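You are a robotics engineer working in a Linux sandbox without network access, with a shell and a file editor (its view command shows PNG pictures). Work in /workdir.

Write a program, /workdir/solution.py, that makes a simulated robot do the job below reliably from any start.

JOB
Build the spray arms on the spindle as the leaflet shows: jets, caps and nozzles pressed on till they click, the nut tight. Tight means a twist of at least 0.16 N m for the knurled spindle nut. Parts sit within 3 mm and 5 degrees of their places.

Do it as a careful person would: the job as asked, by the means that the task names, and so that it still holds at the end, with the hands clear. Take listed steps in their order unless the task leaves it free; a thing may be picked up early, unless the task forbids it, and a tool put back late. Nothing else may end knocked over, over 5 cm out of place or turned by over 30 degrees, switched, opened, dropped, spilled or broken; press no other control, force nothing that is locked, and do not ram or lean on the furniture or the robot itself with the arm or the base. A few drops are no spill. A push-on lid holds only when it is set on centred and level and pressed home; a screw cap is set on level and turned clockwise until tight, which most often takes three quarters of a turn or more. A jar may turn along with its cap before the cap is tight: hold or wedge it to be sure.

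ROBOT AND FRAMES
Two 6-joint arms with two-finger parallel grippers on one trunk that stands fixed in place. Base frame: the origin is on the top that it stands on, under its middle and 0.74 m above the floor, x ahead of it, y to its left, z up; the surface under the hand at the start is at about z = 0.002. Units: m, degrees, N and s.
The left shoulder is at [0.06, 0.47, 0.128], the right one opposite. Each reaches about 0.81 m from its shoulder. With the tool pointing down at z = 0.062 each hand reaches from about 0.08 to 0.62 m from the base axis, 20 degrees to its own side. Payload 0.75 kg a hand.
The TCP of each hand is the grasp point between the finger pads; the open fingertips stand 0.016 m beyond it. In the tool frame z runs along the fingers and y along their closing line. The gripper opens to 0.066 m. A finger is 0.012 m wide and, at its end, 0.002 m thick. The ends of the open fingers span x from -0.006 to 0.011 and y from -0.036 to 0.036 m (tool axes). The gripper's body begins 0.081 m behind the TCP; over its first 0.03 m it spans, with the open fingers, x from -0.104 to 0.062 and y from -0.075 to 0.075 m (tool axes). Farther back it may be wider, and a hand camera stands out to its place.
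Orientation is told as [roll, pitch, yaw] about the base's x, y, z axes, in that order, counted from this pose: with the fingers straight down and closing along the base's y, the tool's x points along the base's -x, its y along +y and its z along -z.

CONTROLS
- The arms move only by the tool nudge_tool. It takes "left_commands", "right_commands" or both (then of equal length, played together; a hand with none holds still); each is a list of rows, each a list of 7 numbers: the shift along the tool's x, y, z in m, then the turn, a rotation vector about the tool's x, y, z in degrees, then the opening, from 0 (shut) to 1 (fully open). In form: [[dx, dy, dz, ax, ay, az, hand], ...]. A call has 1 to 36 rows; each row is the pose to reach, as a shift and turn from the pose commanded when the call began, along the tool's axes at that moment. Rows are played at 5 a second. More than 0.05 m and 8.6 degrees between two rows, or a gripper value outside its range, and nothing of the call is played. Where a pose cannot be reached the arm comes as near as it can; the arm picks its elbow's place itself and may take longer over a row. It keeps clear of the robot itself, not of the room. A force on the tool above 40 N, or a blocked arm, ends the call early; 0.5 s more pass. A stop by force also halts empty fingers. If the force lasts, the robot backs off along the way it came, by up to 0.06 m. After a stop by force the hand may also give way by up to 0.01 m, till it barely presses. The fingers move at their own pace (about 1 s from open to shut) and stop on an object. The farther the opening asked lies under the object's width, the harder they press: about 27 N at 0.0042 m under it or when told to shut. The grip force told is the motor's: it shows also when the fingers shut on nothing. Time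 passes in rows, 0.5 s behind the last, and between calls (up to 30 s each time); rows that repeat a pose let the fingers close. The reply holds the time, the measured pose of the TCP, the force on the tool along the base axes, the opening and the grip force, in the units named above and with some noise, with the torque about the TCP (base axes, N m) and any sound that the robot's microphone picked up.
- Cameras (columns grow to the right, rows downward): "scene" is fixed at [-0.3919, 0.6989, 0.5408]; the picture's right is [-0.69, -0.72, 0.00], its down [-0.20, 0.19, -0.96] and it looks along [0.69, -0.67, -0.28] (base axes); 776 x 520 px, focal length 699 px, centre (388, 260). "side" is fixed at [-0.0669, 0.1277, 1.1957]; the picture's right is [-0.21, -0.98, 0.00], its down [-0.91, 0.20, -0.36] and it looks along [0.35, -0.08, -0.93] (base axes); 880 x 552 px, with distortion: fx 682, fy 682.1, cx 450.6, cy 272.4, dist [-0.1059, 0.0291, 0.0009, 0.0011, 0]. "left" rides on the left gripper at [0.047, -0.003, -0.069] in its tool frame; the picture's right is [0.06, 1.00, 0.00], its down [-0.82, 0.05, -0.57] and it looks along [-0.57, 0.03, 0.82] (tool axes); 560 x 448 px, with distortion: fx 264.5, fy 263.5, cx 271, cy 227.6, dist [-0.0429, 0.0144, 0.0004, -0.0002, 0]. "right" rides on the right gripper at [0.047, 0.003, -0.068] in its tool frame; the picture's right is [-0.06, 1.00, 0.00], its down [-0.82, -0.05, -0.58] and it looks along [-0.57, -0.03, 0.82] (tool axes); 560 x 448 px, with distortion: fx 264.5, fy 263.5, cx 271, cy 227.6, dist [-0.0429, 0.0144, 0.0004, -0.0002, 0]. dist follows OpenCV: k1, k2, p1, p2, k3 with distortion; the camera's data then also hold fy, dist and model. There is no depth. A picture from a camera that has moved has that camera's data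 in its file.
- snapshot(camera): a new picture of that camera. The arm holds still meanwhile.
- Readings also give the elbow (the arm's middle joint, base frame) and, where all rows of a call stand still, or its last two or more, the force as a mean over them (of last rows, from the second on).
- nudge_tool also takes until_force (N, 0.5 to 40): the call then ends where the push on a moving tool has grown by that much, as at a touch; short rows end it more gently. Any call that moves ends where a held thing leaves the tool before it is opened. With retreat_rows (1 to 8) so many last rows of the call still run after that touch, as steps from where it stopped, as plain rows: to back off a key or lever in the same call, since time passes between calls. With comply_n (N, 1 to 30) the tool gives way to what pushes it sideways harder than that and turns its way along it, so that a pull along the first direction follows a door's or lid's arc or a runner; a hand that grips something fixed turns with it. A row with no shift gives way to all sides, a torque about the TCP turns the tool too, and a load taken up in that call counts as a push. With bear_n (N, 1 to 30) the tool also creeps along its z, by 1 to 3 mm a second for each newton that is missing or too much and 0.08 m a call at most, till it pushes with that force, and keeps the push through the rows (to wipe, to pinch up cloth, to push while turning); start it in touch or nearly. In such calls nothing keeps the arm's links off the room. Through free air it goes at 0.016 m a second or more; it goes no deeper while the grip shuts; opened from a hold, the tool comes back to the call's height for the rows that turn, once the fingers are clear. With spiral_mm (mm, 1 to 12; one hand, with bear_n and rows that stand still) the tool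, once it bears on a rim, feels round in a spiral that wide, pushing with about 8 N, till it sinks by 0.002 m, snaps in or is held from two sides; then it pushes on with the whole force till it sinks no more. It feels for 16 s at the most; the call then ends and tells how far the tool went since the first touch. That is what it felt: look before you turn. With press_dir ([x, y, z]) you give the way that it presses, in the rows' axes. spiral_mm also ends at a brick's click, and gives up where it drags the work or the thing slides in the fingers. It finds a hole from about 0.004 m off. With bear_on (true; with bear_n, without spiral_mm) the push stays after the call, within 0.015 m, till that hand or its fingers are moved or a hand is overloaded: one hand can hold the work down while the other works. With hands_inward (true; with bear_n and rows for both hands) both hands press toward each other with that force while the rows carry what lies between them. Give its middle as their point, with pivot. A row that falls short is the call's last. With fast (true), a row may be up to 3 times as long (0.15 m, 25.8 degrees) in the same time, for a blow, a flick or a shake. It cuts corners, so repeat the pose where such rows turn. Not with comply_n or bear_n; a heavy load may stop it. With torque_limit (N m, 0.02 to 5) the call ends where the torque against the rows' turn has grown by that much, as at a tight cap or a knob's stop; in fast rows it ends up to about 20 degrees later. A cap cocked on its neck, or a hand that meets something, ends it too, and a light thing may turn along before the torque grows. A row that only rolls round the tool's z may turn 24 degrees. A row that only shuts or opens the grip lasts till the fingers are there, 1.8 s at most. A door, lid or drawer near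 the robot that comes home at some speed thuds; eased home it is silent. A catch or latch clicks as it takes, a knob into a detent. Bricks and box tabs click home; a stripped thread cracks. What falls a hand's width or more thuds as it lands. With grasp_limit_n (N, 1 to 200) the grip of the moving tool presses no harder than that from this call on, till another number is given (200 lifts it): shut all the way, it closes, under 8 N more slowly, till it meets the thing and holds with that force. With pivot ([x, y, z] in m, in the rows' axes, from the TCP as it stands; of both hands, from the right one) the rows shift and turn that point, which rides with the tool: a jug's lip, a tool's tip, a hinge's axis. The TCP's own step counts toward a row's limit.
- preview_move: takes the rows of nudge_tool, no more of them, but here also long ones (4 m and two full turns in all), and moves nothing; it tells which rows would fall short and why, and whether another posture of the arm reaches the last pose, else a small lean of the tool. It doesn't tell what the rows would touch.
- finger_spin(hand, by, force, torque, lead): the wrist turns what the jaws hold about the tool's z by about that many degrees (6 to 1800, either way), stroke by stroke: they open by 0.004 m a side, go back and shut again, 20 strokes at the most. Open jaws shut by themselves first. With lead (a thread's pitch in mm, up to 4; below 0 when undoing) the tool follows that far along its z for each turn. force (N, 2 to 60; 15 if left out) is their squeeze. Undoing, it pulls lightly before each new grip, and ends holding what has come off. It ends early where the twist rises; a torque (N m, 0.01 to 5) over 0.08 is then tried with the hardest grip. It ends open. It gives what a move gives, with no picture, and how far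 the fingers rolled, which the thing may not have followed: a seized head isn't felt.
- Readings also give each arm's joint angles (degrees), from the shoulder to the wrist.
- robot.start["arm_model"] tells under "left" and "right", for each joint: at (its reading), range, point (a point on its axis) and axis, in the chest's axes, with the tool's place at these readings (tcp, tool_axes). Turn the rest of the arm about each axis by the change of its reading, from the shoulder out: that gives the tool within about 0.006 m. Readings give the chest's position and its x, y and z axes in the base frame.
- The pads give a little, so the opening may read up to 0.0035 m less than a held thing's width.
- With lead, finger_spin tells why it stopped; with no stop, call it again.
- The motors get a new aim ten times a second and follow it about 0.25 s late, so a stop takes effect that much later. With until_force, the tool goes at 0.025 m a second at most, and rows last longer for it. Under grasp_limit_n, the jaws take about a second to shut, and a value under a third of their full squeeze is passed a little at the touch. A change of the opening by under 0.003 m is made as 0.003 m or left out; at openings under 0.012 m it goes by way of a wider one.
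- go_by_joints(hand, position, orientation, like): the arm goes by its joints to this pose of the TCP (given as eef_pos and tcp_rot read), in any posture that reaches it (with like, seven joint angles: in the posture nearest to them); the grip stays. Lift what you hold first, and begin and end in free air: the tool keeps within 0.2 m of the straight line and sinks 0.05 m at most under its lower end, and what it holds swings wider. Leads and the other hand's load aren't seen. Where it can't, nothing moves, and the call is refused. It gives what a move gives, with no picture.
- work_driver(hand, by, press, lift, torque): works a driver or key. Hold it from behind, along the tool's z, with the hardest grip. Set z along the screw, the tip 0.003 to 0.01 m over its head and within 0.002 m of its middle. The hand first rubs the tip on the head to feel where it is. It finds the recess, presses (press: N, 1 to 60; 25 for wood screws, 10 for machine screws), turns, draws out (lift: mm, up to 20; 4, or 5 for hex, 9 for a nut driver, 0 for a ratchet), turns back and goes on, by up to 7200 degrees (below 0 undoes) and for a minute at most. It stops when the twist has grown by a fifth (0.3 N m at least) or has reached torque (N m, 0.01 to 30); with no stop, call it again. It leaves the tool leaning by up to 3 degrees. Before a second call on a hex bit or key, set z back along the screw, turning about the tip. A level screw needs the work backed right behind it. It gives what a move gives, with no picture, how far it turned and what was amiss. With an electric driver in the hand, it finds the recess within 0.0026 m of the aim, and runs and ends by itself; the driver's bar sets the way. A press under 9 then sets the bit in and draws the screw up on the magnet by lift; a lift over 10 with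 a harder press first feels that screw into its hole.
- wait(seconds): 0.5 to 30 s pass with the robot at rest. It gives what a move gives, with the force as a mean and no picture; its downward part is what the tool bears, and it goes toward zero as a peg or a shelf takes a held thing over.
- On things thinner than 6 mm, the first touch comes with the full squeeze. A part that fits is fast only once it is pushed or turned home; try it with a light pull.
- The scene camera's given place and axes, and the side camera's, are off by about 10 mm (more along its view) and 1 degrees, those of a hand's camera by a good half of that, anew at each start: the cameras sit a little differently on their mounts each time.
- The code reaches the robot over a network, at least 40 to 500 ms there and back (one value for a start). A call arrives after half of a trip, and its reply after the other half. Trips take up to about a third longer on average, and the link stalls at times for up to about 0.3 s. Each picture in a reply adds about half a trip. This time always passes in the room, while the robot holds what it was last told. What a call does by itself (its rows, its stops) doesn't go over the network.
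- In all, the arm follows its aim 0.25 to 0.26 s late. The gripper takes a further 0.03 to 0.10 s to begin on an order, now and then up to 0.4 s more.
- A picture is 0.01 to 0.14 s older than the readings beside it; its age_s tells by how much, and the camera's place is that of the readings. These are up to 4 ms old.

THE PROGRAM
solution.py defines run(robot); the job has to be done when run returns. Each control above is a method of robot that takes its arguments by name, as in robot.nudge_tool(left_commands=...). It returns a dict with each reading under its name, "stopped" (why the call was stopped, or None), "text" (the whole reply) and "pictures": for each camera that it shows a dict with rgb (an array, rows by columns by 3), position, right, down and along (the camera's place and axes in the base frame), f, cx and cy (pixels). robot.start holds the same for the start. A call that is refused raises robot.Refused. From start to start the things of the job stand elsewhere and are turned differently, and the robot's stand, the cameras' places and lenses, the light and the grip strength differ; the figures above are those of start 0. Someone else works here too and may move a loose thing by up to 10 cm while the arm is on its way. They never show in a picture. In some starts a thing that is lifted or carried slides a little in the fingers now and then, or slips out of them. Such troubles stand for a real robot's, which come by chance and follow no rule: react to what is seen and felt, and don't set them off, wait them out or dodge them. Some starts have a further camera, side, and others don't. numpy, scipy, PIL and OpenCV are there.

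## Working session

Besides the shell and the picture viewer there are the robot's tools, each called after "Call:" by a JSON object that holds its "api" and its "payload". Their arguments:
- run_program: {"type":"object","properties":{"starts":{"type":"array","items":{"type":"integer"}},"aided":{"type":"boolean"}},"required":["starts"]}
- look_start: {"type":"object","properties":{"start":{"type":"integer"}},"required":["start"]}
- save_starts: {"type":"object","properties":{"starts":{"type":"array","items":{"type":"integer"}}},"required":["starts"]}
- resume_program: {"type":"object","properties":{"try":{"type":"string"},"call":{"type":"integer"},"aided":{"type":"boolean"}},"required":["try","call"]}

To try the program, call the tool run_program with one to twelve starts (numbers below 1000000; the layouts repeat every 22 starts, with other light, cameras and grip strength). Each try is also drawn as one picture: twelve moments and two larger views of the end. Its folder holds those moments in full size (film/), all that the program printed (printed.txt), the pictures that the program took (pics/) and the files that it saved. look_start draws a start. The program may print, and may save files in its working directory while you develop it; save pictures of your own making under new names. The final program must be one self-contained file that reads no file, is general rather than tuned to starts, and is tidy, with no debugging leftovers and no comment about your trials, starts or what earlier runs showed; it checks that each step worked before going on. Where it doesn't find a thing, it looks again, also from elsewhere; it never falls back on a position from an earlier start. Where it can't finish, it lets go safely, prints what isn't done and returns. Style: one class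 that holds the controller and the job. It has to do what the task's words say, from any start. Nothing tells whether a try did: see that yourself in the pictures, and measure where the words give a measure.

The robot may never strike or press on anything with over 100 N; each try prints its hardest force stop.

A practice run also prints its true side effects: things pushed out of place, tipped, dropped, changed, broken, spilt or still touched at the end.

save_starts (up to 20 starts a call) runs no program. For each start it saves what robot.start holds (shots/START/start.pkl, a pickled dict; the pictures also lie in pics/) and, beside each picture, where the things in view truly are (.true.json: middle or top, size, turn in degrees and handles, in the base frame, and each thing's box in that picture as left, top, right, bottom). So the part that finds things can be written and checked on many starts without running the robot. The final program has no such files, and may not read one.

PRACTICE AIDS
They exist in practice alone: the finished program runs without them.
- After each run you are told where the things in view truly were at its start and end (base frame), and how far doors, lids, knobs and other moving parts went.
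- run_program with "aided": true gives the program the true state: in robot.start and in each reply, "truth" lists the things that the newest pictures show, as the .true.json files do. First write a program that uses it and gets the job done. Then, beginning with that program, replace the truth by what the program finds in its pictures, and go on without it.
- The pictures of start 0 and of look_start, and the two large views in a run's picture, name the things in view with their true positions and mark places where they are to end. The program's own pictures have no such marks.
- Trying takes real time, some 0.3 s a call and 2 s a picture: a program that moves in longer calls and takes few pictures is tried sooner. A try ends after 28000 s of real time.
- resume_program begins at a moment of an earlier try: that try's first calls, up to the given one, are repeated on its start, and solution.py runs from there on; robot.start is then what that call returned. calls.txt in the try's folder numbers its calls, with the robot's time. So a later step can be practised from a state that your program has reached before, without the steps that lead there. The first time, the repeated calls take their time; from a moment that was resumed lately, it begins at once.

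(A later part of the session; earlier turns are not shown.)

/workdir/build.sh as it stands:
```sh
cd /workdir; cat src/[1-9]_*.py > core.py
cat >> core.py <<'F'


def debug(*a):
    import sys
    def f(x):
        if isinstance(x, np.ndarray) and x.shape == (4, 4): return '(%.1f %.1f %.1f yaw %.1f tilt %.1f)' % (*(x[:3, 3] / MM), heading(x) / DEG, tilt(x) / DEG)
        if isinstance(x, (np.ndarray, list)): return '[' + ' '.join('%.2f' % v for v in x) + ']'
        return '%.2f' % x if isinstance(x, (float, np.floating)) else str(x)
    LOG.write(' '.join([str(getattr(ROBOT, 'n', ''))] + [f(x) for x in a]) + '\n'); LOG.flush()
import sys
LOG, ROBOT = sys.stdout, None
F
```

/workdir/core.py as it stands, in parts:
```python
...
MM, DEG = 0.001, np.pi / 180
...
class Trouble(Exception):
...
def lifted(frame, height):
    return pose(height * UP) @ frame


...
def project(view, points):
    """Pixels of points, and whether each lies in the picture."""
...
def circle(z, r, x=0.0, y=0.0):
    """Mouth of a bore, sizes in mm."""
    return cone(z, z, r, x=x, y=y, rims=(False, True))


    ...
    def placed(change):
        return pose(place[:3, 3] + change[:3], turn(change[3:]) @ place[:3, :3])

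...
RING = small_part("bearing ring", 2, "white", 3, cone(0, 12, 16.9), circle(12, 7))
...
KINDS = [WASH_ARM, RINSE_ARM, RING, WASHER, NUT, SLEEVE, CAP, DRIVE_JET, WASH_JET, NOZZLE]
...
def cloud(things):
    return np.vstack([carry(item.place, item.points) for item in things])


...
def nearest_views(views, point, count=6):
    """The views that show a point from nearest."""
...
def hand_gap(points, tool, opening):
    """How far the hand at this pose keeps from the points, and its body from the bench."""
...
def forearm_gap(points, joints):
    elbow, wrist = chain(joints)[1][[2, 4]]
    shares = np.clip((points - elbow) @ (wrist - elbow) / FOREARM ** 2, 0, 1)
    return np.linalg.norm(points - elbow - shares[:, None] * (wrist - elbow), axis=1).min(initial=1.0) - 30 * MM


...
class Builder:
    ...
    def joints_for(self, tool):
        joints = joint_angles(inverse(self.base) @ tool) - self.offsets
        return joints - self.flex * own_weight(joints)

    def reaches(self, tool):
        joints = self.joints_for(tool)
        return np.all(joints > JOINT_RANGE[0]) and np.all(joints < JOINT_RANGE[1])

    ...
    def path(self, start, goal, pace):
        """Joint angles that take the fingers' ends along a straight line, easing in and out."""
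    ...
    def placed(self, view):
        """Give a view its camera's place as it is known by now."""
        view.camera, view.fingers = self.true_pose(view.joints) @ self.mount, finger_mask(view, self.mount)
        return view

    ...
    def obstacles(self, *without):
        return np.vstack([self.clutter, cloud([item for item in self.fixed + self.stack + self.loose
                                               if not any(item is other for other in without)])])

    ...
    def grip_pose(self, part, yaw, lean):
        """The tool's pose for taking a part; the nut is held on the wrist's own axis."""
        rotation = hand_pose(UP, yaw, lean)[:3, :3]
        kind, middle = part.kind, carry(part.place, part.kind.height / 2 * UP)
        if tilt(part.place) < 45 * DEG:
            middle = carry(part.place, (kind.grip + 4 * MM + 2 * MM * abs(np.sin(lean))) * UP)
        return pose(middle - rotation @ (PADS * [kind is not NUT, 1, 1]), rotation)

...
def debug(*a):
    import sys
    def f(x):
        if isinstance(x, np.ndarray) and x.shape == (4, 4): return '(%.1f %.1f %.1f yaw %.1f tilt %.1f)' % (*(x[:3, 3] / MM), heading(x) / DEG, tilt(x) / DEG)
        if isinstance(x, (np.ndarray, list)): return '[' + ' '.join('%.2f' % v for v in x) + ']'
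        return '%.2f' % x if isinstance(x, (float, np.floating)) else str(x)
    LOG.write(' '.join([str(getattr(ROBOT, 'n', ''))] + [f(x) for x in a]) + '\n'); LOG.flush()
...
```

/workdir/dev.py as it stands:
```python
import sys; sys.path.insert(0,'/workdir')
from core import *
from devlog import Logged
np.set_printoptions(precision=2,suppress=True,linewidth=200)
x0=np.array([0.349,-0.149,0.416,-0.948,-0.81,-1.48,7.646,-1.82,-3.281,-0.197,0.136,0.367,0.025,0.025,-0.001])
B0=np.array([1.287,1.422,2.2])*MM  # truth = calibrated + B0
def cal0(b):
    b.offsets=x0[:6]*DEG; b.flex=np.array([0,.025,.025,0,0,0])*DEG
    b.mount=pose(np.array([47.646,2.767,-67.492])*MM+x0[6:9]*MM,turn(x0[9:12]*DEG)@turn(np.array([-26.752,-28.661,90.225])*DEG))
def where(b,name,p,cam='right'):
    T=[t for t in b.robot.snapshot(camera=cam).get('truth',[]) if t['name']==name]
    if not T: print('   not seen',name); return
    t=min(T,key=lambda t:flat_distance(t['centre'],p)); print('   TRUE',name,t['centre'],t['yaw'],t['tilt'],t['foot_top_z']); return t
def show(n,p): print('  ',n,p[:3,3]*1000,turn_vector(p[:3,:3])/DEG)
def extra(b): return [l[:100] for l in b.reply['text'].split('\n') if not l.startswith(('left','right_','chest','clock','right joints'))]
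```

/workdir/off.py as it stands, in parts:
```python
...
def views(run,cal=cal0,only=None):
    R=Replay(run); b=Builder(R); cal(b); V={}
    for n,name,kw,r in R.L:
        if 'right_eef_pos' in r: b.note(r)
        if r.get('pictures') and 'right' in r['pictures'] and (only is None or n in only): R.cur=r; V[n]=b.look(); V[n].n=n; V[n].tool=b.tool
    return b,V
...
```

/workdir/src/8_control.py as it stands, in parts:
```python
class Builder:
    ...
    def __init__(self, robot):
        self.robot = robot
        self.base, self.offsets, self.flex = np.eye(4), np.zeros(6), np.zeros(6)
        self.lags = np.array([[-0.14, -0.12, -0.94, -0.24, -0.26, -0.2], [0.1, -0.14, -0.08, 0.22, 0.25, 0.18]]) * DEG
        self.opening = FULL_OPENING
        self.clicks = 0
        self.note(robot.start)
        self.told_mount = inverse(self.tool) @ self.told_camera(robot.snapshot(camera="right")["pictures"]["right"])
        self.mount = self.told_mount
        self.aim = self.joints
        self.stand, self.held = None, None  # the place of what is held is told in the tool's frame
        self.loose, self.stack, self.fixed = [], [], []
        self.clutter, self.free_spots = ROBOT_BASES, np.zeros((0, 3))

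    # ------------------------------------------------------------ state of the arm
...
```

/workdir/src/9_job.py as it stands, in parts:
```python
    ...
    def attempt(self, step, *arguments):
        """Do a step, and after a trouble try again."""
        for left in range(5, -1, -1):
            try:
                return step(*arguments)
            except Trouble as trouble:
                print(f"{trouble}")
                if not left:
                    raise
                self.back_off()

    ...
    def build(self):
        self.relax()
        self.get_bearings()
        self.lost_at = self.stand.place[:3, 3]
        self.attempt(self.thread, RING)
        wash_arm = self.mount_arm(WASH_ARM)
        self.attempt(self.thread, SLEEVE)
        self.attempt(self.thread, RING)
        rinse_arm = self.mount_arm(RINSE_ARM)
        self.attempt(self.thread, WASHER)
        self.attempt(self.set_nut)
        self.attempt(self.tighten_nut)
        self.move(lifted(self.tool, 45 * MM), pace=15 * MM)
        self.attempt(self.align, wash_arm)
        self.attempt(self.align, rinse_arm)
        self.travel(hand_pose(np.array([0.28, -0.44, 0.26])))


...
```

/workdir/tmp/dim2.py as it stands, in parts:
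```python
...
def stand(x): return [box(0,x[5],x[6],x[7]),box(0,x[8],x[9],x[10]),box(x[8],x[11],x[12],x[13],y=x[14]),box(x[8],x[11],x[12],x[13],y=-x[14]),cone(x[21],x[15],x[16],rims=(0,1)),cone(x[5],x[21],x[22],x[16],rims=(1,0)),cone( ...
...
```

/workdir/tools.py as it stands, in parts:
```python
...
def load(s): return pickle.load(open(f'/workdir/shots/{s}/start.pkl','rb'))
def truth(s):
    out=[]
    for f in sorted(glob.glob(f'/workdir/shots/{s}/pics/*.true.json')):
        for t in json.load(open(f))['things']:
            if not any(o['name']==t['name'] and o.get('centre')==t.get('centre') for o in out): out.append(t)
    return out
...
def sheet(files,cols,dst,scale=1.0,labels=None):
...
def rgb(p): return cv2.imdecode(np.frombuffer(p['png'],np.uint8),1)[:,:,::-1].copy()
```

```bash
cd /workdir && python tmp/gb.py 5 7 8 10 12 13 15 21 2>&1 | grep -v '^time\|^ z'; cat > tmp/p16.py <<'E'
import sys,pickle; sys.path.insert(0,'/workdir')
from off import *
b=pickle.load(open('tmp/b16.pkl','rb'))
for p in b.loose: p.kind=next(k for k in KINDS if k.name==p.kind.name)
p=[p for p in b.loose if p.place[0,3]>.6][0]
L=b.fixed[1]; print(L.place, L.shape)
pts=b.obstacles(p)
for yaw in range(-20,90,10):
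    row=[]
    for lean in (20,28,35,40,45,50,55):
        t=b.grip_pose(p,yaw*DEG,lean*DEG); way=[lifted(t,h*MM) for h in (0,15,30,45)]
        row.append('%d%d %5.1f %5.1f'%(b.reaches(way[0]),b.reaches(way[-1]),min(hand_gap(pts,s,26*MM) for s in way)/MM,forearm_gap(pts,b.joints_for(t))/MM))
    print(yaw,' | '.join(row))
E
python tmp/p16.py
```

```text
5 stand [ 330.4 -223.6    0. ] 0.69 base [ 0.15  0.44 -0.  ] [0.  0.  2.1] missing [] fixed 2 clutter 1328 free 3460
  arm(471,-53):1/5/16 arm(472,-385):2/0/16 ring(398,-50):0/0/16 ring(182,-172):0/0/16 washer(160,-295):0/0/16 nut(411,-285):0/0/16 sleeve(302,-401):20/0/16 cap(244,-362):0/0/16 cap(242,-178):0/0/16 jet(394,40):10/12/16 jet(343,-61):60/0/16 jet(358,1):0/0/16 jet(291,35):0/0/16 jet(234,-286):0/0/16 jet(110,-21):20/0/16 nozzle(370,-111):0/0/16 nozzle(407,-148):0/0/16 nozzle(304,-353):0/0/16 nozzle(192,-350):0/0/16
7 stand [ 342.9 -230.5   -0. ] -0.07 base [ 0.1  -0.33  0.  ] [-0.  -0.   0.2] missing [] fixed 2 clutter 1366 free 3416
  arm(486,-62):0/5/16 arm(485,-380):180/0/16 ring(420,-196):0/0/16 ring(162,-81):0/0/16 washer(326,-449):0/0/16 nut(418,-477):0/0/16 sleeve(218,-39):0/0/16 cap(269,-336):0/0/16 cap(220,-164):0/0/16 jet(380,101):50/20/16 jet(229,-246):-20/0/16 jet(410,-343):0/0/16 jet(409,-125):0/0/16 jet(386,-54):0/0/16 jet(98,-61):0/0/16 nozzle(397,-534):0/0/16 nozzle(386,-384):0/0/16 nozzle(320,-498):0/0/16 nozzle(84,-304):0/0/16
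8 stand [ 336.  -220.1   -0. ] 1.45 base [ 0.2 -0.1  0. ] [-0.  -0.   1.4] missing [] fixed 2 clutter 1276 free 3847
  arm(468,-65):1/0/16 arm(486,-366):178/0/16 ring(120,-335):0/0/16 ring(173,-67):0/0/16 washer(325,-438):0/0/16 nut(501,-525):0/0/16 sleeve(223,-69):0/0/16 cap(299,78):0/12/16 cap(98,-78):0/0/16 jet(398,-336):0/0/16 jet(233,-182):10/0/16 jet(421,-231):0/0/16 jet(186,-213):0/0/16 jet(204,-308):0/0/16 jet(202,-132):0/0/16 nozzle(438,-425):0/0/16 nozzle(399,-140):0/0/16 nozzle(249,-358):0/0/16 nozzle(202,-504):0/0/16
10 stand [ 338.9 -229.4   -0. ] 0.08 base [ 0.08 -0.44  0.  ] [-0.  -0.   1.6] missing [] fixed 2 clutter 1380 free 3468
  arm(481,-61):0/5/16 arm(459,-368):-13/0/16 ring(266,-351):0/0/16 ring(259,-275):0/0/16 washer(198,-92):0/0/16 nut(104,-353):-90/0/16 sleeve(394,-121):0/0/16 cap(409,18):0/12/16 cap(351,34):0/0/16 jet(431,-183):0/0/16 jet(251,-86):0/0/16 jet(413,124):30/35/16 jet(290,-125):0/0/16 jet(222,74):0/0/16 jet(259,-6):0/0/16 nozzle(321,-36):0/0/16 nozzle(157,-310):0/0/16 nozzle(369,-330):20/0/9 nozzle(341,-519):0/0/16
12 stand [ 345.2 -232.6   -0. ] -0.32 base [-0.12 -0.22 -0.  ] [ 0.   0.  -1.5] missing [] fixed 2 clutter 1414 free 3957
  arm(488,-39):-2/15/16 arm(487,-383):180/0/16 ring(432,-298):0/0/16 ring(149,-193):0/0/16 washer(239,-254):-20/0/16 nut(471,-536):0/0/16 sleeve(402,29):0/12/16 cap(428,87):30/28/16 cap(214,-133):0/0/16 jet(427,-130):0/0/16 jet(394,-363):0/0/16 jet(268,11):0/0/16 jet(295,-387):0/0/16 jet(389,128):90/35/16 jet(262,-146):0/0/16 nozzle(361,-440):0/0/16 nozzle(372,-494):0/0/16 nozzle(123,-276):0/0/16 nozzle(214,-398):0/0/16
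13 stand [ 352.5 -238.3   -0. ] -1.2 base [ 0.07 -0.31  0.  ] [-0.  -0.  -0.5] missing [] fixed 2 clutter 1510 free 3226
  arm(498,-73):-1/5/16 arm(470,-377):-18/0/16 ring(314,-501):0/0/16 ring(181,-221):0/0/16 washer(358,-444):0/0/16 nut(212,-524):0/0/16 sleeve(267,-77):0/0/16 cap(436,-4):0/12/16 cap(436,-217):0/0/16 jet(326,-66):-30/0/16 jet(100,-318):0/0/16 jet(452,45):30/20/16 jet(294,-345):0/0/16 jet(254,-355):0/0/16 jet(321,41):0/0/16 nozzle(421,-89):0/0/16 nozzle(219,-310):0/0/16 nozzle(382,-542):0/0/16 nozzle(250,-251):-20/0/16
15 stand [ 344.9 -234.9    0. ] -0.84 base [-0.16  0.39  0.  ] [-0. -0. -2.] missing ['spindle nut'] fixed 2 clutter 1458 free 3369
  arm(491,-39):-1/15/16 arm(485,-387):179/0/16 ring(333,-501):0/0/16 ring(428,-254):0/0/16 washer(549,-513):10/0/16 sleeve(239,-56):0/0/16 cap(424,30):20/12/16 cap(304,50):0/0/16 jet(273,-378):0/0/16 jet(192,-111):0/0/16 jet(251,-193):0/0/16 jet(197,-277):0/0/16 jet(269,-143):0/0/16 jet(63,-160):0/0/16 nozzle(431,-506):0/0/16 nozzle(411,-147):0/0/16 nozzle(284,-425):0/0/16 nozzle(336,-416):0/0/16
21 stand [ 345.6 -232.1    0. ] -0.42 base [-0.08  0.33  0.  ] [-0.  -0.   0.4] missing [] fixed 2 clutter 1466 free 3724
  arm(489,-65):0/5/16 arm(482,-370):177/0/16 ring(235,-158):0/0/16 ring(204,-456):0/0/16 washer(422,-435):0/0/16 nut(255,-305):0/0/16 sleeve(155,-376):-100/0/16 cap(305,93):-60/-12/16 cap(424,-145):0/0/16 jet(415,-336):0/0/16 jet(246,-261):-40/0/16 jet(430,-228):0/0/16 jet(381,-297):-80/0/9 jet(357,82):60/12/16 jet(225,-71):0/0/16 nozzle(200,-269):0/0/16 nozzle(370,-26):0/0/16 nozzle(396,-519):0/0/16 nozzle(564,-539):0/0/16
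[[-0.02  0.5  -0.87  0.6 ]
 [-1.   -0.01  0.02 -0.28]
 [ 0.    0.87  0.5   0.12]
 [ 0.    0.    0.    1.  ]] [namespace(round=False, x=np.float64(-0.03839168786473498), y=np.float64(0.025876593830126568), z0=-0.025, z1=0.001, a=np.float64(0.21037201438440922), b=np.float64(0.16123227214851346), rims=(True, True))]
-20 00 -15.6   9.0 | 00 -10.4  21.7 | 00  -3.7  31.6 | 00   0.1  38.7 | 00   2.2  45.9 | 00  -2.0  52.5 | 00  -8.8  53.1
-10 00 -10.2   6.1 | 00  -8.0  17.5 | 00  -6.0  26.8 | 00  -4.3  33.3 | 00  -3.0  40.1 | 00  -2.1  46.5 | 00 -10.1  52.3
0 00 -12.5   2.1 | 00 -12.1  11.7 | 00 -10.8  20.0 | 00  -9.8  25.5 | 00  -9.0  31.5 | 00  -8.5  37.3 | 00  -9.1  44.0
10 00 -12.5  -2.6 | 00 -11.6   4.5 | 00 -10.8  11.4 | 00 -10.1  15.5 | 10 -10.3  26.0 | 11 -10.4  35.1 | 11 -10.9  40.0
20 00 -18.1  -7.7 | 00 -12.3  -3.7 | 00 -12.1   0.9 | 10 -11.7  14.4 | 11 -11.7  27.1 | 11 -11.6  31.9 | 11 -11.3  32.9
30 00 -18.4 -12.9 | 00 -17.6 -12.6 | 00 -13.7 -11.1 | 11 -13.1  16.2 | 11 -13.1  24.8 | 11 -13.0  26.0 | 11 -12.0  23.6
40 00 -18.1 -17.6 | 00 -18.1 -20.9 | 00 -18.5 -15.8 | 11 -17.9  14.9 | 11 -17.7  21.7 | 11 -17.2  21.3 | 01 -16.7  16.8
50 00 -18.4 -20.0 | 00 -18.5 -24.7 | 00 -18.4 -29.8 | 11 -18.4  11.0 | 11 -18.2  19.2 | 11 -18.2  19.6 | 11 -18.3  15.8
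60 00 -18.5 -20.2 | 00 -18.5 -21.7 | 00 -18.5 -19.2 | 10 -18.4   2.3 | 11 -18.4  16.1 | 11 -18.3  20.0 | 11 -18.5  19.6
70 00 -18.4 -18.4 | 00 -18.3 -14.7 | 00 -18.5  -8.3 | 00 -18.4  -4.3 | 10 -18.4   9.5 | 11 -18.3  19.3 | 11 -18.5  23.5
80 00 -18.5 -15.1 | 00 -18.5  -7.7 | 00 -18.5   1.0 | 00 -19.8   5.9 | 00 -21.6  11.7 | 00 -23.9   7.0 | 01 -26.5   1.1
```

```bash
cd /workdir && cat > tmp/p16.py <<'E'
import sys,pickle; sys.path.insert(0,'/workdir')
from off import *
b=pickle.load(open('tmp/b16.pkl','rb'))
for p in b.loose: p.kind=next(k for k in KINDS if k.name==p.kind.name)
p=[p for p in b.loose if p.place[0,3]>.6][0]
b.loose=[q for q in b.loose if q.kind is not WASH_ARM]
for name,pts in (('all',b.obstacles(p)),('leaf',cloud(b.fixed[1:])),):
  print(name)
  for yaw in range(0,50,10):
    row=[]
    for lean in (35,40,45,50,55):
        t=b.grip_pose(p,yaw*DEG,lean*DEG); way=[lifted(t,h*MM) for h in (0,15,30,45)]
        row.append('%d%d '%(b.reaches(way[0]),b.reaches(way[-1]))+' '.join('%3.0f'%(hand_gap(pts,s,26*MM)/MM) for s in way))
    print(yaw,' | '.join(row))
print([t for t in truth(16) if 'leaf' in t['name'] or 'jet' in t['name']][:3])
b2,V=views('022_start16',lambda b:None); V=list(V.values())[1:]
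for k in ('base','offsets','flex','mount'): setattr(b2,k,getattr(b,k))
V=[b2.placed(v) for v in V]
I=[]
for v in nearest_views(V,p.place[:3,3],4):
    im=cv2.resize(v.rgb[:,:,::-1],None,fx=1.5,fy=1.5)
    uv,ok=project(v,cloud(b.fixed[1:])); 
    for u in uv[ok]: cv2.circle(im,tuple((u*1.5).astype(int)),1,(255,0,255),-1)
    I.append(im)
sheet(I,2,'tmp/a.png')
E
python tmp/p16.py
```

```text
all
0 00 -11  -9  -7  -5 | 00 -10  -8  -6  -3 | 00  -9  -7  -5  -2 | 00  -8  -7  -4  -2 | 00  -8  -6  -4  -1
10 00 -10 -11 -11  -8 | 00 -10 -10 -10  -7 | 10 -10  -9  -9  -7 | 11 -10  -9  -9  -8 | 11 -11  -9  -8  -8
20 00 -12 -12 -10  -9 | 10 -12 -11 -10  -8 | 11 -12 -11 -10  -8 | 11 -12 -10 -10  -8 | 11 -11 -11 -10  -8
30 00 -14 -13 -11 -10 | 11 -13 -13 -11 -10 | 11 -13 -11 -11 -10 | 11 -13 -11 -11  -9 | 11 -12 -11 -11  -9
40 00 -18 -17 -12 -12 | 11 -18 -15 -12 -10 | 11 -18 -14 -12 -10 | 11 -17 -12 -12 -10 | 01 -17 -12 -12 -10
leaf
0 00 -11  -9  -7  -5 | 00 -10  -8  -6  -3 | 00  -9  -7  -5  -2 | 00  -8  -7  -4  -2 | 00  -8  -6  -4  -1
10 00 -10 -11 -11  -8 | 00 -10 -10 -10  -7 | 10 -10  -9  -9  -7 | 11 -10  -9  -9  -8 | 11 -11  -9  -8  -8
20 00 -12 -12 -10  -9 | 10 -12 -11 -10  -8 | 11 -12 -11 -10  -8 | 11 -12 -10 -10  -8 | 11 -11 -11 -10  -8
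30 00 -14 -13 -11 -10 | 11 -13 -13 -11 -10 | 11 -13 -11 -11 -10 | 11 -13 -11 -11  -9 | 11 -12 -11 -11  -9
40 00 -18 -17 -12 -12 | 11 -18 -15 -12 -10 | 11 -18 -14 -12 -10 | 11 -17 -12 -12 -10 | 01 -17 -12 -12 -10
[{'name': 'drive jet', 'centre': [0.598, 0.009, 0.011], 'size': [0.017, 0.017, 0.018], 'yaw': -167.0, 'tilt': 0, 'foot_top_z': [0.002, 0.02]}, {'name': 'wash jet', 'centre': [0.385, -0.121, 0.011], 'size': [0.017, 0.017, 0.018], 'yaw': -6.0, 'tilt': 0, 'foot_top_z': [0.002, 0.02]}, {'name': 'wash jet', 'centre': [0.361, -0.039, 0.011], 'size': [0.017, 0.017, 0.018], 'yaw': -13.0, 'tilt': 0, 'foot_top_z': [0.002, 0.02]}]
```

View /workdir/tmp/a.png

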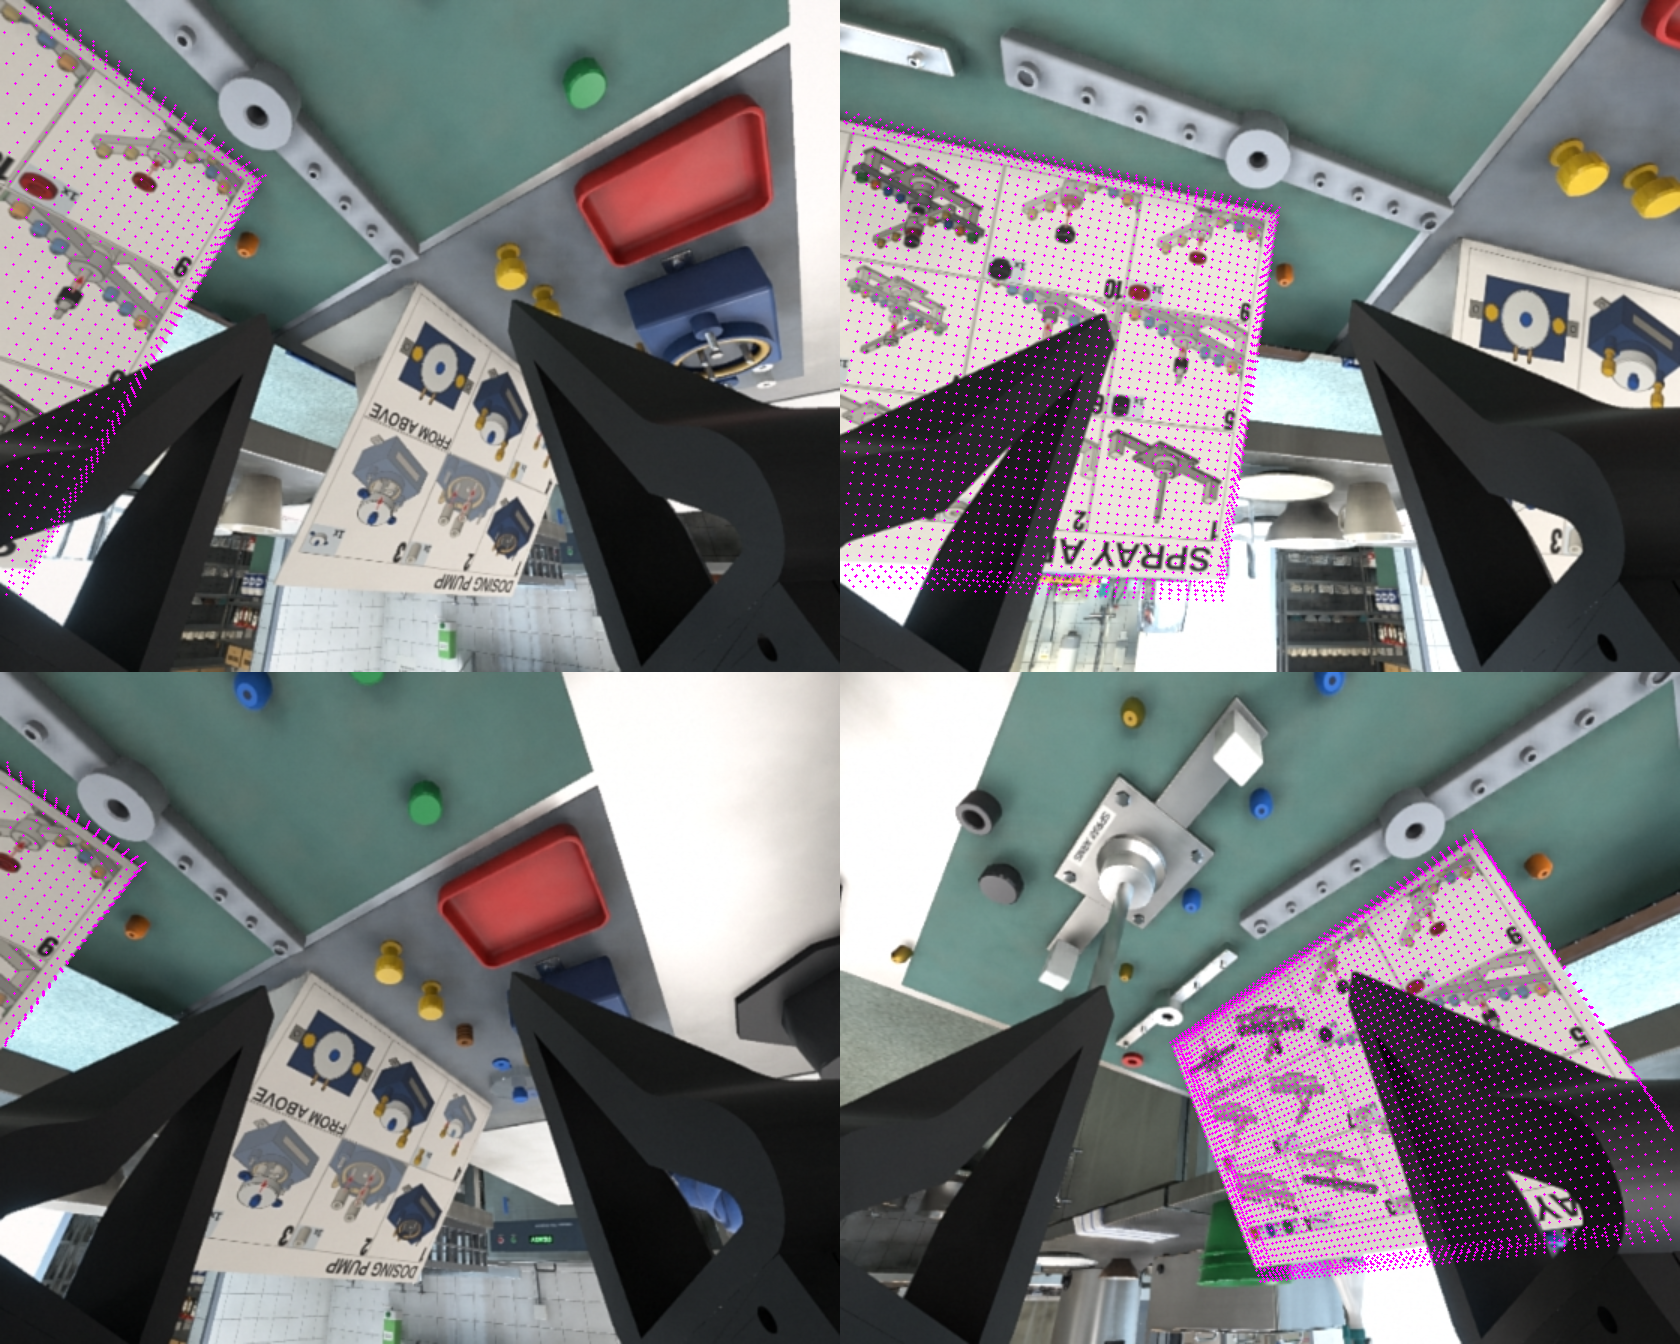

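```bash
cd /workdir && python - <<'E'
import re
s=open('src/8_control.py').read()
s=s.replace("""        self.loose, self.stack, self.fixed = [], [], []
""","""        self.loose, self.stack, self.fixed = [], [], []
        self.lost_at = self.tips  # where a part was last missed
""")
open('src/8_control.py','w').write(s)
s=open('src/9_job.py').read()
s=s.replace("""        self.lost_at = self.stand.place[:3, 3]
        self.attempt(self.thread, RING)""","""        self.attempt(self.thread, RING)""")
s=s.replace("""                print(f"{trouble}")
""","""                print(f"{trouble}")
                debug("TROUBLE", trouble)
""")
open('src/9_job.py','w').write(s)
E
sh build.sh; python -c "import core"
```

```text
(no output)
```

Call:
{"api": "run_program", "payload": {"starts": [2,7,8]}}

```text
start 2: the program crashed; ended at 1562 s after 954 calls; force stops 0; side effects: spray nut is still touched; picture: runs/023_start2/film.png
truly, at the start (base frame, m): bearing ring middle [0.352, -0.414, 0.008], turned -130.0 degrees; wash arm middle [0.465, -0.033, 0.015], turned -89.0 degrees; spacer sleeve middle [0.173, -0.117, 0.011], turned 92.0 degrees; bearing ring middle [0.147, -0.202, 0.006], turned -17.0 degrees; rinse arm middle [0.485, -0.381, 0.017], turned -90.0 degrees; thrust washer middle [0.284, -0.365, 0.007], turned 36.0 degrees; drive jet middle [0.237, -0.175, 0.011], turned -153.0 degrees; wash jet middle [0.235, -0.098, 0.011], turned -47.0 degrees; wash jet middle [0.306, 0.006, 0.011], turned -134.0 degrees; wash jet middle [0.274, -0.133, 0.011], turned -97.0 degrees; wash jet middle [0.057, -0.089, 0.009], turned 54.0 degrees; drive jet middle [0.303, 0.057, 0.011], turned 10.0 degrees; flushing cap middle [0.214,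 -0.226, 0.008], turned 157.0 degrees; flushing cap middle [0.244, 0.045, 0.01], turned -89.0 degrees; rinse nozzle middle [0.304, -0.516, 0.011], turned 114.0 degrees; rinse nozzle middle [0.217, -0.288, 0.009], turned -22.0 degrees
truly, at the end (base frame, m): bearing ring middle [0.342, -0.23, 0.048], turned -113.0 degrees; wash arm middle [0.342, -0.23, 0.067], turned -89.0 degrees; spacer sleeve middle [0.342, -0.23, 0.091], turned 23.0 degrees; bearing ring middle [0.342, -0.23, 0.108], turned -17.0 degrees; rinse arm middle [0.342, -0.23, 0.129], turned 180.0 degrees; thrust washer middle [0.341, -0.23, 0.148], turned 36.0 degrees; drive jet middle [0.343, -0.342, 0.081], turned -152.0 degrees; wash jet middle [0.342, -0.15, 0.081], turned -46.0 degrees; wash jet middle [0.343, -0.278, 0.081], turned -103.0 degrees; wash jet middle [0.343, -0.31, 0.081], turned -96.0 degrees; wash jet middle [0.342, -0.182, 0.082], turned -29.0 degrees; drive jet middle [0.341, -0.118, 0.081], turned 33.0 degrees; flushing cap middle [0.344, -0.376, 0.08], turned 159.0 degrees; flushing cap middle [0.341, -0.084, 0.08], turned -89.0 degrees; rinse nozzle middle [0.398, -0.23, 0.138], turned 114.0 degrees; rinse nozzle middle [0.243, -0.23, 0.138], turned -130.0 degrees
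/workdir/core.py:488: RuntimeWarning: invalid value encountered in divide
  return (lab[..., 1] + 1j * lab[..., 2]) / (lab[..., 0] + 16)
no click
the bearing ring is no longer where it was
the rinse nozzle has shifted in the fingers
the rinse nozzle has shifted in the fingers
the rinse nozzle has shifted in the fingers
the rinse nozzle has shifted in the fingers
Traceback (most recent call last):
  File "solution.py", line 6, in run
    r=Logged(robot); core.ROBOT=r; core.LOG=open('debug.txt','w'); core.run(r)
                                                                   ~~~~~~~~^^^
  File "/workdir/core.py", line 1406, in run
    Builder(robot).build()
    ~~~~~~~~~~~~~~~~~~~~^^
  File "/workdir/core.py", line 1398, in build
    self.attempt(self.tighten_nut)
    ~~~~~~~~~~~~^^^^^^^^^^^^^^^^^^
  File "/workdir/core.py", line 1372, in attempt
    return step(*arguments)
  File "/workdir/core.py", line 1333, in tighten_nut
    tight = self.stroke(nut.place[2, 3] < SHAFT_TOP + 2.5 * MM)
  File "/workdir/core.py", line 1342, in stroke
    if self.roll(150 * DEG, (8 if slowly else 20) * DEG, torque_limit=0.18):
       ~~~~~~~~~^^^^^^^^^^^^^^^^^^^^^^^^^^^^^^^^^^^^^^^^^^^^^^^^^^^^^^^^^^^
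  File "/workdir/core.py", line 843, in roll
    self.note(self.robot.nudge_tool(right_commands=rows, **limits))
              ~~~~~~~~~~~~~~~~~~~~~^^^^^^^^^^^^^^^^^^^^^^^^^^^^^^^
  File "/workdir/devlog.py", line 20, in call
    try: r=fn(**kw)
           ~~^^^^^^
Refused: the rows must be a list of 1 to 36 entries

start 7: the program crashed; ended at 1920 s after 1133 calls; force stops 0; side effects: spray nut is still touched; picture: runs/023_start7/film.png
truly, at the start (base frame, m): bearing ring middle [0.162, -0.082, 0.006], turned -81.0 degrees; wash arm middle [0.485, -0.062, 0.015], turned -90.0 degrees; spacer sleeve middle [0.217, -0.04, 0.012], turned 171.0 degrees; bearing ring middle [0.42, -0.196, 0.008], turned -16.0 degrees; rinse arm middle [0.485, -0.38, 0.017], turned -90.0 degrees; thrust washer middle [0.326, -0.449, 0.007], turned 35.0 degrees; drive jet middle [0.379, 0.101, 0.011], turned -18.0 degrees; wash jet middle [0.098, -0.062, 0.009], turned -106.0 degrees; wash jet middle [0.408, -0.125, 0.011], turned 87.0 degrees; wash jet middle [0.41, -0.344, 0.011], turned 46.0 degrees; wash jet middle [0.386, -0.054, 0.011], turned -129.0 degrees; drive jet middle [0.228, -0.246, 0.011], turned 106.0 degrees; flushing cap middle [0.269, -0.336, 0.01], turned -32.0 degrees; flushing cap middle [0.219, -0.164, 0.01], turned 59.0 degrees; rinse nozzle middle [0.32, -0.498, 0.011], turned -60.0 degrees; rinse nozzle middle [0.397, -0.534, 0.011], turned -127.0 degrees
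truly, at the end (base frame, m): bearing ring middle [0.342, -0.23, 0.108], turned -74.0 degrees; wash arm middle [0.342, -0.23, 0.067], turned -89.0 degrees; spacer sleeve middle [0.342, -0.23, 0.091], turned 179.0 degrees; bearing ring middle [0.342, -0.23, 0.048], turned -7.0 degrees; rinse arm middle [0.342, -0.23, 0.129], turned -179.0 degrees; thrust washer middle [0.342, -0.23, 0.148], turned 99.0 degrees; drive jet middle [0.341, -0.118, 0.081], turned -72.0 degrees; wash jet middle [0.342, -0.182, 0.082], turned -100.0 degrees; wash jet middle [0.343, -0.31, 0.081], turned 63.0 degrees; wash jet middle [0.341, -0.15, 0.081], turned 97.0 degrees; wash jet middle [0.343, -0.278, 0.081], turned 21.0 degrees; drive jet middle [0.344, -0.342, 0.081], turned 126.0 degrees; flushing cap middle [0.344, -0.376, 0.08], turned -31.0 degrees; flushing cap middle [0.34, -0.084, 0.08], turned 59.0 degrees; rinse nozzle middle [0.397, -0.23, 0.138], turned -66.0 degrees; rinse nozzle middle [0.288, -0.231, 0.138], turned -114.0 degrees
/workdir/core.py:488: RuntimeWarning: invalid value encountered in divide
  return (lab[..., 1] + 1j * lab[..., 2]) / (lab[..., 0] + 16)
no click
the rinse nozzle has shifted in the fingers
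the rinse nozzle has shifted in the fingers
the thrust washer will not sit straight in the fingers
the thrust washer will not sit straight in the fingers
Traceback (most recent call last):
  File "solution.py", line 6, in run
    r=Logged(robot); core.ROBOT=r; core.LOG=open('debug.txt','w'); core.run(r)
                                                                   ~~~~~~~~^^^
  File "/workdir/core.py", line 1406, in run
    Builder(robot).build()
    ~~~~~~~~~~~~~~~~~~~~^^
  File "/workdir/core.py", line 1398, in build
    self.attempt(self.tighten_nut)
    ~~~~~~~~~~~~^^^^^^^^^^^^^^^^^^
  File "/workdir/core.py", line 1372, in attempt
    return step(*arguments)
  File "/workdir/core.py", line 1333, in tighten_nut
    tight = self.stroke(nut.place[2, 3] < SHAFT_TOP + 2.5 * MM)
  File "/workdir/core.py", line 1342, in stroke
    if self.roll(150 * DEG, (8 if slowly else 20) * DEG, torque_limit=0.18):
       ~~~~~~~~~^^^^^^^^^^^^^^^^^^^^^^^^^^^^^^^^^^^^^^^^^^^^^^^^^^^^^^^^^^^
  File "/workdir/core.py", line 843, in roll
    self.note(self.robot.nudge_tool(right_commands=rows, **limits))
              ~~~~~~~~~~~~~~~~~~~~~^^^^^^^^^^^^^^^^^^^^^^^^^^^^^^^
  File "/workdir/devlog.py", line 20, in call
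    try: r=fn(**kw)
           ~~^^^^^^
Refused: the rows must be a list of 1 to 36 entries

start 8: the program crashed; ended at 758 s after 565 calls; force stops 0; side effects: none; picture: runs/023_start8/film.png
truly, at the start (base frame, m): bearing ring middle [0.184, -0.074, 0.006], turned -79.0 degrees; wash arm middle [0.479, -0.079, 0.015], turned -91.0 degrees; spacer sleeve middle [0.233, -0.077, 0.013], turned -101.0 degrees; bearing ring middle [0.124, -0.34, 0.006], turned -125.0 degrees; rinse arm middle [0.489, -0.38, 0.017], turned -93.0 degrees; thrust washer middle [0.326, -0.448, 0.007], turned 112.0 degrees; drive jet middle [0.401, -0.349, 0.011], turned -126.0 degrees; wash jet middle [0.211, -0.139, 0.009], turned 153.0 degrees; wash jet middle [0.427, -0.244, 0.011], turned -58.0 degrees; wash jet middle [0.209, -0.315, 0.009], turned -53.0 degrees; wash jet middle [0.193, -0.22, 0.009], turned -168.0 degrees; drive jet middle [0.24, -0.19, 0.011], turned 55.0 degrees; flushing cap middle [0.313, 0.069, 0.01], turned 88.0 degrees; flushing cap middle [0.109, -0.083, 0.008], turned 66.0 degrees; rinse nozzle middle [0.44, -0.438, 0.011], turned 81.0 degrees; rinse nozzle middle [0.252, -0.366, 0.011], turned -125.0 degrees
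truly, at the end (base frame, m): bearing ring middle [0.342, -0.23, 0.048], turned -82.0 degrees; wash arm middle [0.342, -0.23, 0.067], turned -90.0 degrees; spacer sleeve middle [0.341, -0.23, 0.091], turned -102.0 degrees; bearing ring middle [0.124, -0.34, 0.006], turned -125.0 degrees; rinse arm middle [0.489, -0.38, 0.017], turned -93.0 degrees; thrust washer middle [0.326, -0.448, 0.007], turned 112.0 degrees; drive jet middle [0.341, -0.118, 0.081], turned 144.0 degrees; wash jet middle [0.342, -0.182, 0.081], turned 150.0 degrees; wash jet middle [0.342, -0.31, 0.081], turned -88.0 degrees; wash jet middle [0.342, -0.278, 0.082], turned -51.0 degrees; wash jet middle [0.341, -0.15, 0.081], turned -165.0 degrees; drive jet middle [0.342, -0.342, 0.081], turned 46.0 degrees; flushing cap middle [0.341, -0.084, 0.08], turned 74.0 degrees; flushing cap middle [0.342, -0.376, 0.08], turned 72.0 degrees; rinse nozzle middle [0.44, -0.438, 0.011], turned 81.0 degrees; rinse nozzle middle [0.252, -0.366, 0.011], turned -125.0 degrees
/workdir/core.py:488: RuntimeWarning: invalid value encountered in divide
  return (lab[..., 1] + 1j * lab[..., 2]) / (lab[..., 0] + 16)
the wash arm is no longer where it was
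no click
the hand met something
the hand does not get to its place
the hand does not get to its place
the hand does not get to its place
the hand does not get to its place
the hand does not get to its place
Traceback (most recent call last):
  File "solution.py", line 6, in run
    r=Logged(robot); core.ROBOT=r; core.LOG=open('debug.txt','w'); core.run(r)
                                                                   ~~~~~~~~^^^
  File "/workdir/core.py", line 1406, in run
    Builder(robot).build()
    ~~~~~~~~~~~~~~~~~~~~^^
  File "/workdir/core.py", line 1394, in build
    self.attempt(self.thread, RING)
    ~~~~~~~~~~~~^^^^^^^^^^^^^^^^^^^
  File "/workdir/core.py", line 1372, in attempt
    return step(*arguments)
  File "/workdir/core.py", line 1172, in thread
    self.fetch(kind)
    ~~~~~~~~~~^^^^^^
  File "/workdir/core.py", line 1146, in fetch
    self.pick(min(parts, key=lambda part: flat_distance(part.place[:3, 3], self.stand.place[:3, 3])))
    ~~~~~~~~~^^^^^^^^^^^^^^^^^^^^^^^^^^^^^^^^^^^^^^^^^^^^^^^^^^^^^^^^^^^^^^^^^^^^^^^^^^^^^^^^^^^^^^^^
  File "/workdir/core.py", line 1067, in pick
    self.settle(lifted(self.grip_pose(part, yaw, lean), height), within)
    ~~~~~~~~~~~^^^^^^^^^^^^^^^^^^^^^^^^^^^^^^^^^^^^^^^^^^^^^^^^^^^^^^^^^
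  File "/workdir/core.py", line 799, in settle
    raise Trouble("the hand does not get to its place")
core.Trouble: the hand does not get to its place
```

```bash
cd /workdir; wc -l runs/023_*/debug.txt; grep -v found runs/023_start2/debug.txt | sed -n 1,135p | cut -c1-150
```

```text
  468 runs/023_start2/debug.txt
  567 runs/023_start7/debug.txt
  265 runs/023_start8/debug.txt
 1300 total
55 pick bearing ring (351.3 -412.8 0.3 yaw 0.0 tilt 1.9) -40.00 0.00 49.80
58   seen 0.71 (351.4 -412.5 0.4 yaw 0.0 tilt 1.4)
60   seen 0.76 (351.7 -412.5 0.2 yaw 0.0 tilt 1.4)
66   seen 0.71 (351.8 -412.5 -0.2 yaw -0.0 tilt 1.7)
66   at grip [-0.69 1.04 0.48]
69   held 0.72 1 [2.56 0.77 20.91] [0.62 0.07 -57.29] 32.60
71   held 0.62 29 [2.67 0.51 20.96] [0.75 0.07 -57.29] 32.60
77   down [-0.18 0.24 -0.74] [1.10 1.20 4.00]
78   down [0.27 -0.33 -0.33] [0.50 -0.50 2.90]
79   down [0.14 0.03 0.28] [1.60 0.00 4.20]
82   on spindle 0.78 [-0.31 0.10 0.69] 0.03
82 pick wash arm (464.6 -32.1 -0.5 yaw 1.1 tilt 0.3) 1.05 10.00 59.60
84   seen 0.63 (464.6 -31.9 -0.5 yaw 1.1 tilt 0.2)
91   seen 0.53 (464.5 -31.7 -0.4 yaw 1.1 tilt 0.1)
97   seen 0.48 (464.4 -31.3 -0.4 yaw 0.9 tilt 0.3)
97   at grip [-1.07 1.11 -0.45]
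100   held 0.51 29 [8.31 0.39 34.81] [-14.54 0.34 -55.42] 43.20
102   held 0.50 29 [7.19 0.52 36.12] [-10.65 0.52 -56.29] 43.20
108   down [-1.43 0.51 -0.10] [0.00 0.30 3.20]
109   down [0.42 -0.08 -0.21] [1.90 1.50 3.70]
110   down [0.66 -0.14 -0.20] [0.60 1.60 3.90]
113   on spindle 0.76 [0.28 -0.36 -0.16] -0.00
113 pick flushing cap (213.6 -225.1 -1.5 yaw -0.0 tilt 2.6) 0.00 0.00 37.60
115   seen 0.81 (213.6 -225.0 -1.3 yaw -0.0 tilt 1.9)
117   seen 0.81 (213.5 -224.7 -1.4 yaw -0.0 tilt 1.5)
121   seen 0.84 (213.8 -224.6 -1.7 yaw -0.0 tilt 1.2)
121   at grip [-1.16 0.52 -0.59]
124   held 0.76 1 [2.24 0.63 19.32] [0.63 -0.01 -57.29] 20.40
126   held 0.77 1 [2.17 0.59 19.60] [0.42 0.11 -57.29] 20.40
126   stub 0.72 1.00 [342.03 -375.16 77.40] -0.04
128   held 0.82 1 [2.17 0.58 19.62] [0.38 0.12 -57.29] 20.40
128   stub 0.59 0.00 [341.39 -374.96 77.52] -0.15
130   held 0.81 1 [2.32 0.57 19.37] [0.33 0.03 -57.29] 20.40
130   stub 0.57 0.00 [341.70 -374.95 77.90] -0.02
135   sink [0.62 0.76 4.54] 0.84 3.50
138   sink [0.49 0.23 2.06] -0.81 -0.80
139   sink [0.79 0.43 1.56] 1.17 3.40
144   sink [0.62 -0.31 -0.51] -0.76 -0.30
145   sink [0.78 -0.21 -1.31] 0.86 3.30
146   sink [0.31 -0.38 -4.17] 0.54 3.60
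147   sink [-0.25 -0.12 -6.74] 0.42 1.40
148   bear 6 [-0.19 -0.35 -7.73] 6.60 0
149   bear 10 [0.14 -0.45 -8.24] 13.80 0
150   bear 14 [0.11 -0.45 -9.43] 19.00 1
154   after 0.73 0.13
154 pick flushing cap (243.1 47.0 0.1 yaw 0.0 tilt 4.2) 0.00 0.00 37.60
156   seen 0.80 (243.7 46.2 0.5 yaw 0.0 tilt 1.3)
158   seen 0.81 (243.5 46.5 0.5 yaw 0.0 tilt 0.8)
161   seen 0.81 (243.5 46.3 0.4 yaw 0.0 tilt 0.5)
161   at grip [-0.05 -0.05 0.11]
164   held 0.79 1 [3.77 0.49 21.05] [0.45 0.18 -57.29] 21.10
166   held 0.78 1 [3.85 0.50 20.93] [0.51 0.30 -57.29] 21.10
166   stub 0.73 0.00 [341.27 -83.35 77.68] 0.21
170   held 0.82 1 [3.74 0.50 21.02] [0.53 0.30 -57.29] 21.10
170   stub 0.66 0.00 [341.10 -83.11 77.62] 0.24
174   held 0.83 1 [3.85 0.50 20.95] [0.23 0.26 -57.29] 21.10
174   stub 0.62 0.00 [341.12 -83.47 77.79] 0.26
185   sink [0.48 1.46 9.97] -0.83 0.30
190   sink [0.10 0.41 8.18] -0.25 -0.30
193   sink [0.37 0.27 6.09] -0.27 1.30
194   sink [0.49 0.39 3.91] -0.73 2.50
195   sink [0.15 0.18 1.42] -0.50 2.80
196   sink [-0.12 0.10 -0.87] -0.35 3.20
197   sink [-0.19 -0.08 -2.85] -0.16 2.10
198   sink [-0.47 -0.50 -6.83] -0.81 2.40
199   bear 6 [-0.17 -0.30 -7.73] 10.00 0
200   bear 10 [-0.41 0.10 -8.72] 13.10 1
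204   after 0.77 0.41
204 pick drive jet (236.4 -174.3 0.4 yaw 0.0 tilt 1.4) 0.00 0.00 33.00
206   seen 0.85 (236.8 -174.2 0.0 yaw 0.0 tilt 1.1)
208   seen 0.81 (236.9 -174.1 -0.6 yaw 0.0 tilt 0.2)
212   seen 0.89 (236.9 -174.1 0.0 yaw 0.0 tilt 0.1)
212   at grip [0.75 -0.57 -1.57]
215   held 0.88 1 [3.82 0.46 19.63] [-0.56 0.01 -57.29] 15.60
217   held 0.88 1 [3.62 0.44 20.10] [-0.84 -0.05 -57.29] 15.60
217   stub 0.75 1.00 [342.39 -341.13 77.78] 0.56
219   held 0.87 1 [3.43 0.42 20.43] [-0.96 -0.01 -57.29] 15.60
219   stub 0.67 0.00 [342.81 -341.10 77.55] 0.68
221   held 0.90 1 [3.49 0.40 20.53] [-1.34 0.04 -57.28] 15.60
221   stub 0.62 0.00 [342.64 -341.25 77.96] 0.62
224   sink [0.42 0.80 2.50] 0.34 0.50
229   sink [0.59 0.08 2.40] 0.91 3.10
230   sink [-0.03 0.30 -0.65] 0.09 1.00
231   sink [-0.61 -0.28 -3.41] 0.01 0.10
232   sink [-0.08 -0.31 -5.00] 0.48 3.00
233   sink [-0.56 -0.49 -8.26] -0.12 1.00
234   bear 6 [-0.60 -0.29 -9.05] 6.60 0
235   bear 10 [-0.50 -0.43 -9.35] 14.30 0
236   bear 14 [-0.50 -0.40 -9.45] 15.60 0
237   bear 18 [-0.30 -0.30 -10.15] 16.40 1
241   after 0.78 0.10
241 pick drive jet (302.6 58.2 0.2 yaw 0.0 tilt 1.9) 0.00 0.00 33.00
243   seen 0.91 (303.1 58.0 -0.2 yaw 0.0 tilt 0.9)
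249   seen 0.89 (303.0 57.8 -1.0 yaw 0.0 tilt 0.5)
252   seen 0.91 (303.4 58.1 -0.9 yaw 0.0 tilt 0.4)
252   at grip [0.31 1.18 0.58]
255   held 0.92 1 [4.05 0.44 24.20] [-0.99 0.31 -57.29] 15.60
261 pick drive jet (261.6 -197.6 -0.2 yaw 0.0 tilt 0.9) 10.00 0.00 33.00
263   seen 0.85 (261.4 -197.5 -0.4 yaw 0.0 tilt 1.1)
265   seen 0.90 (261.6 -197.6 -0.5 yaw 0.0 tilt 0.1)
267   seen 0.91 (261.3 -197.7 0.3 yaw 0.0 tilt 0.1)
267   at grip [-0.55 -0.51 -2.81]
270   held 0.76 1 [2.69 0.58 17.50] [0.84 -0.08 -57.29] 15.60
272   held 0.84 1 [2.34 0.57 18.60] [-0.32 -0.07 -57.29] 15.60
272   stub 0.70 1.00 [341.98 -117.22 77.59] -0.15
275   held 0.90 1 [2.11 0.50 19.09] [-0.79 -0.05 -57.29] 15.60
275   stub 0.64 0.00 [341.98 -117.04 77.52] -0.20
281   held 0.87 1 [2.14 0.51 19.13] [-1.02 -0.17 -57.29] 15.60
281   stub 0.66 0.00 [341.97 -117.03 77.68] -0.23
284   sink [0.15 0.03 1.75] -1.76 1.50
285   sink [0.21 0.06 0.16] -0.71 2.50
286   sink [0.15 -0.11 -1.93] -0.48 3.50
287   sink [0.21 -0.15 -3.93] 0.30 4.50
288   sink [0.14 -0.85 -7.12] 0.17 2.90
289   bear 6 [-0.09 -0.73 -8.81] 8.60 0
290   bear 10 [-0.09 -0.73 -8.91] 13.70 0
291   bear 14 [0.01 -0.63 -9.01] 19.40 0
292   bear 18 [-0.02 -0.53 -10.01] 19.30 1
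296   after 0.76 -0.12
296 pick wash jet (273.8 -131.9 0.1 yaw 0.0 tilt 0.8) 0.00 0.00 33.00
298   seen 0.82 (274.2 -131.8 0.0 yaw 0.0 tilt 0.7)
300   seen 0.77 (273.9 -131.5 -0.3 yaw 0.0 tilt 0.2)
302   seen 0.90 (273.9 -131.5 0.1 yaw 0.0 tilt 0.1)
302   at grip [-0.36 -0.06 -1.96]
305   held 0.82 1 [3.11 0.61 18.75] [-0.53 -0.28 -57.29] 15.60
307   held 0.85 1 [2.77 0.55 19.49] [-1.14 -0.06 -57.28] 15.60
307   stub 0.76 1.00 [341.52 -309.36 77.91] 0.19
309   held 0.86 1 [2.86 0.53 19.34] [-1.03 -0.08 -57.29] 15.60
309   stub 0.73 0.00 [341.58 -309.27 77.85] 0.14
311   held 0.88 1 [3.02 0.54 19.21] [-1.23 -0.13 -57.28] 15.60
311   stub 0.70 0.00 [341.50 -309.24 77.90] 0.22
315   sink [0.06 0.41 2.19] 0.13 2.20
317   sink [0.62 0.51 0.79] -0.09 1.30
318   sink [-0.05 0.01 -2.07] -0.37 -0.40
319   sink [0.09 0.18 -3.16] 0.56 1.50
```

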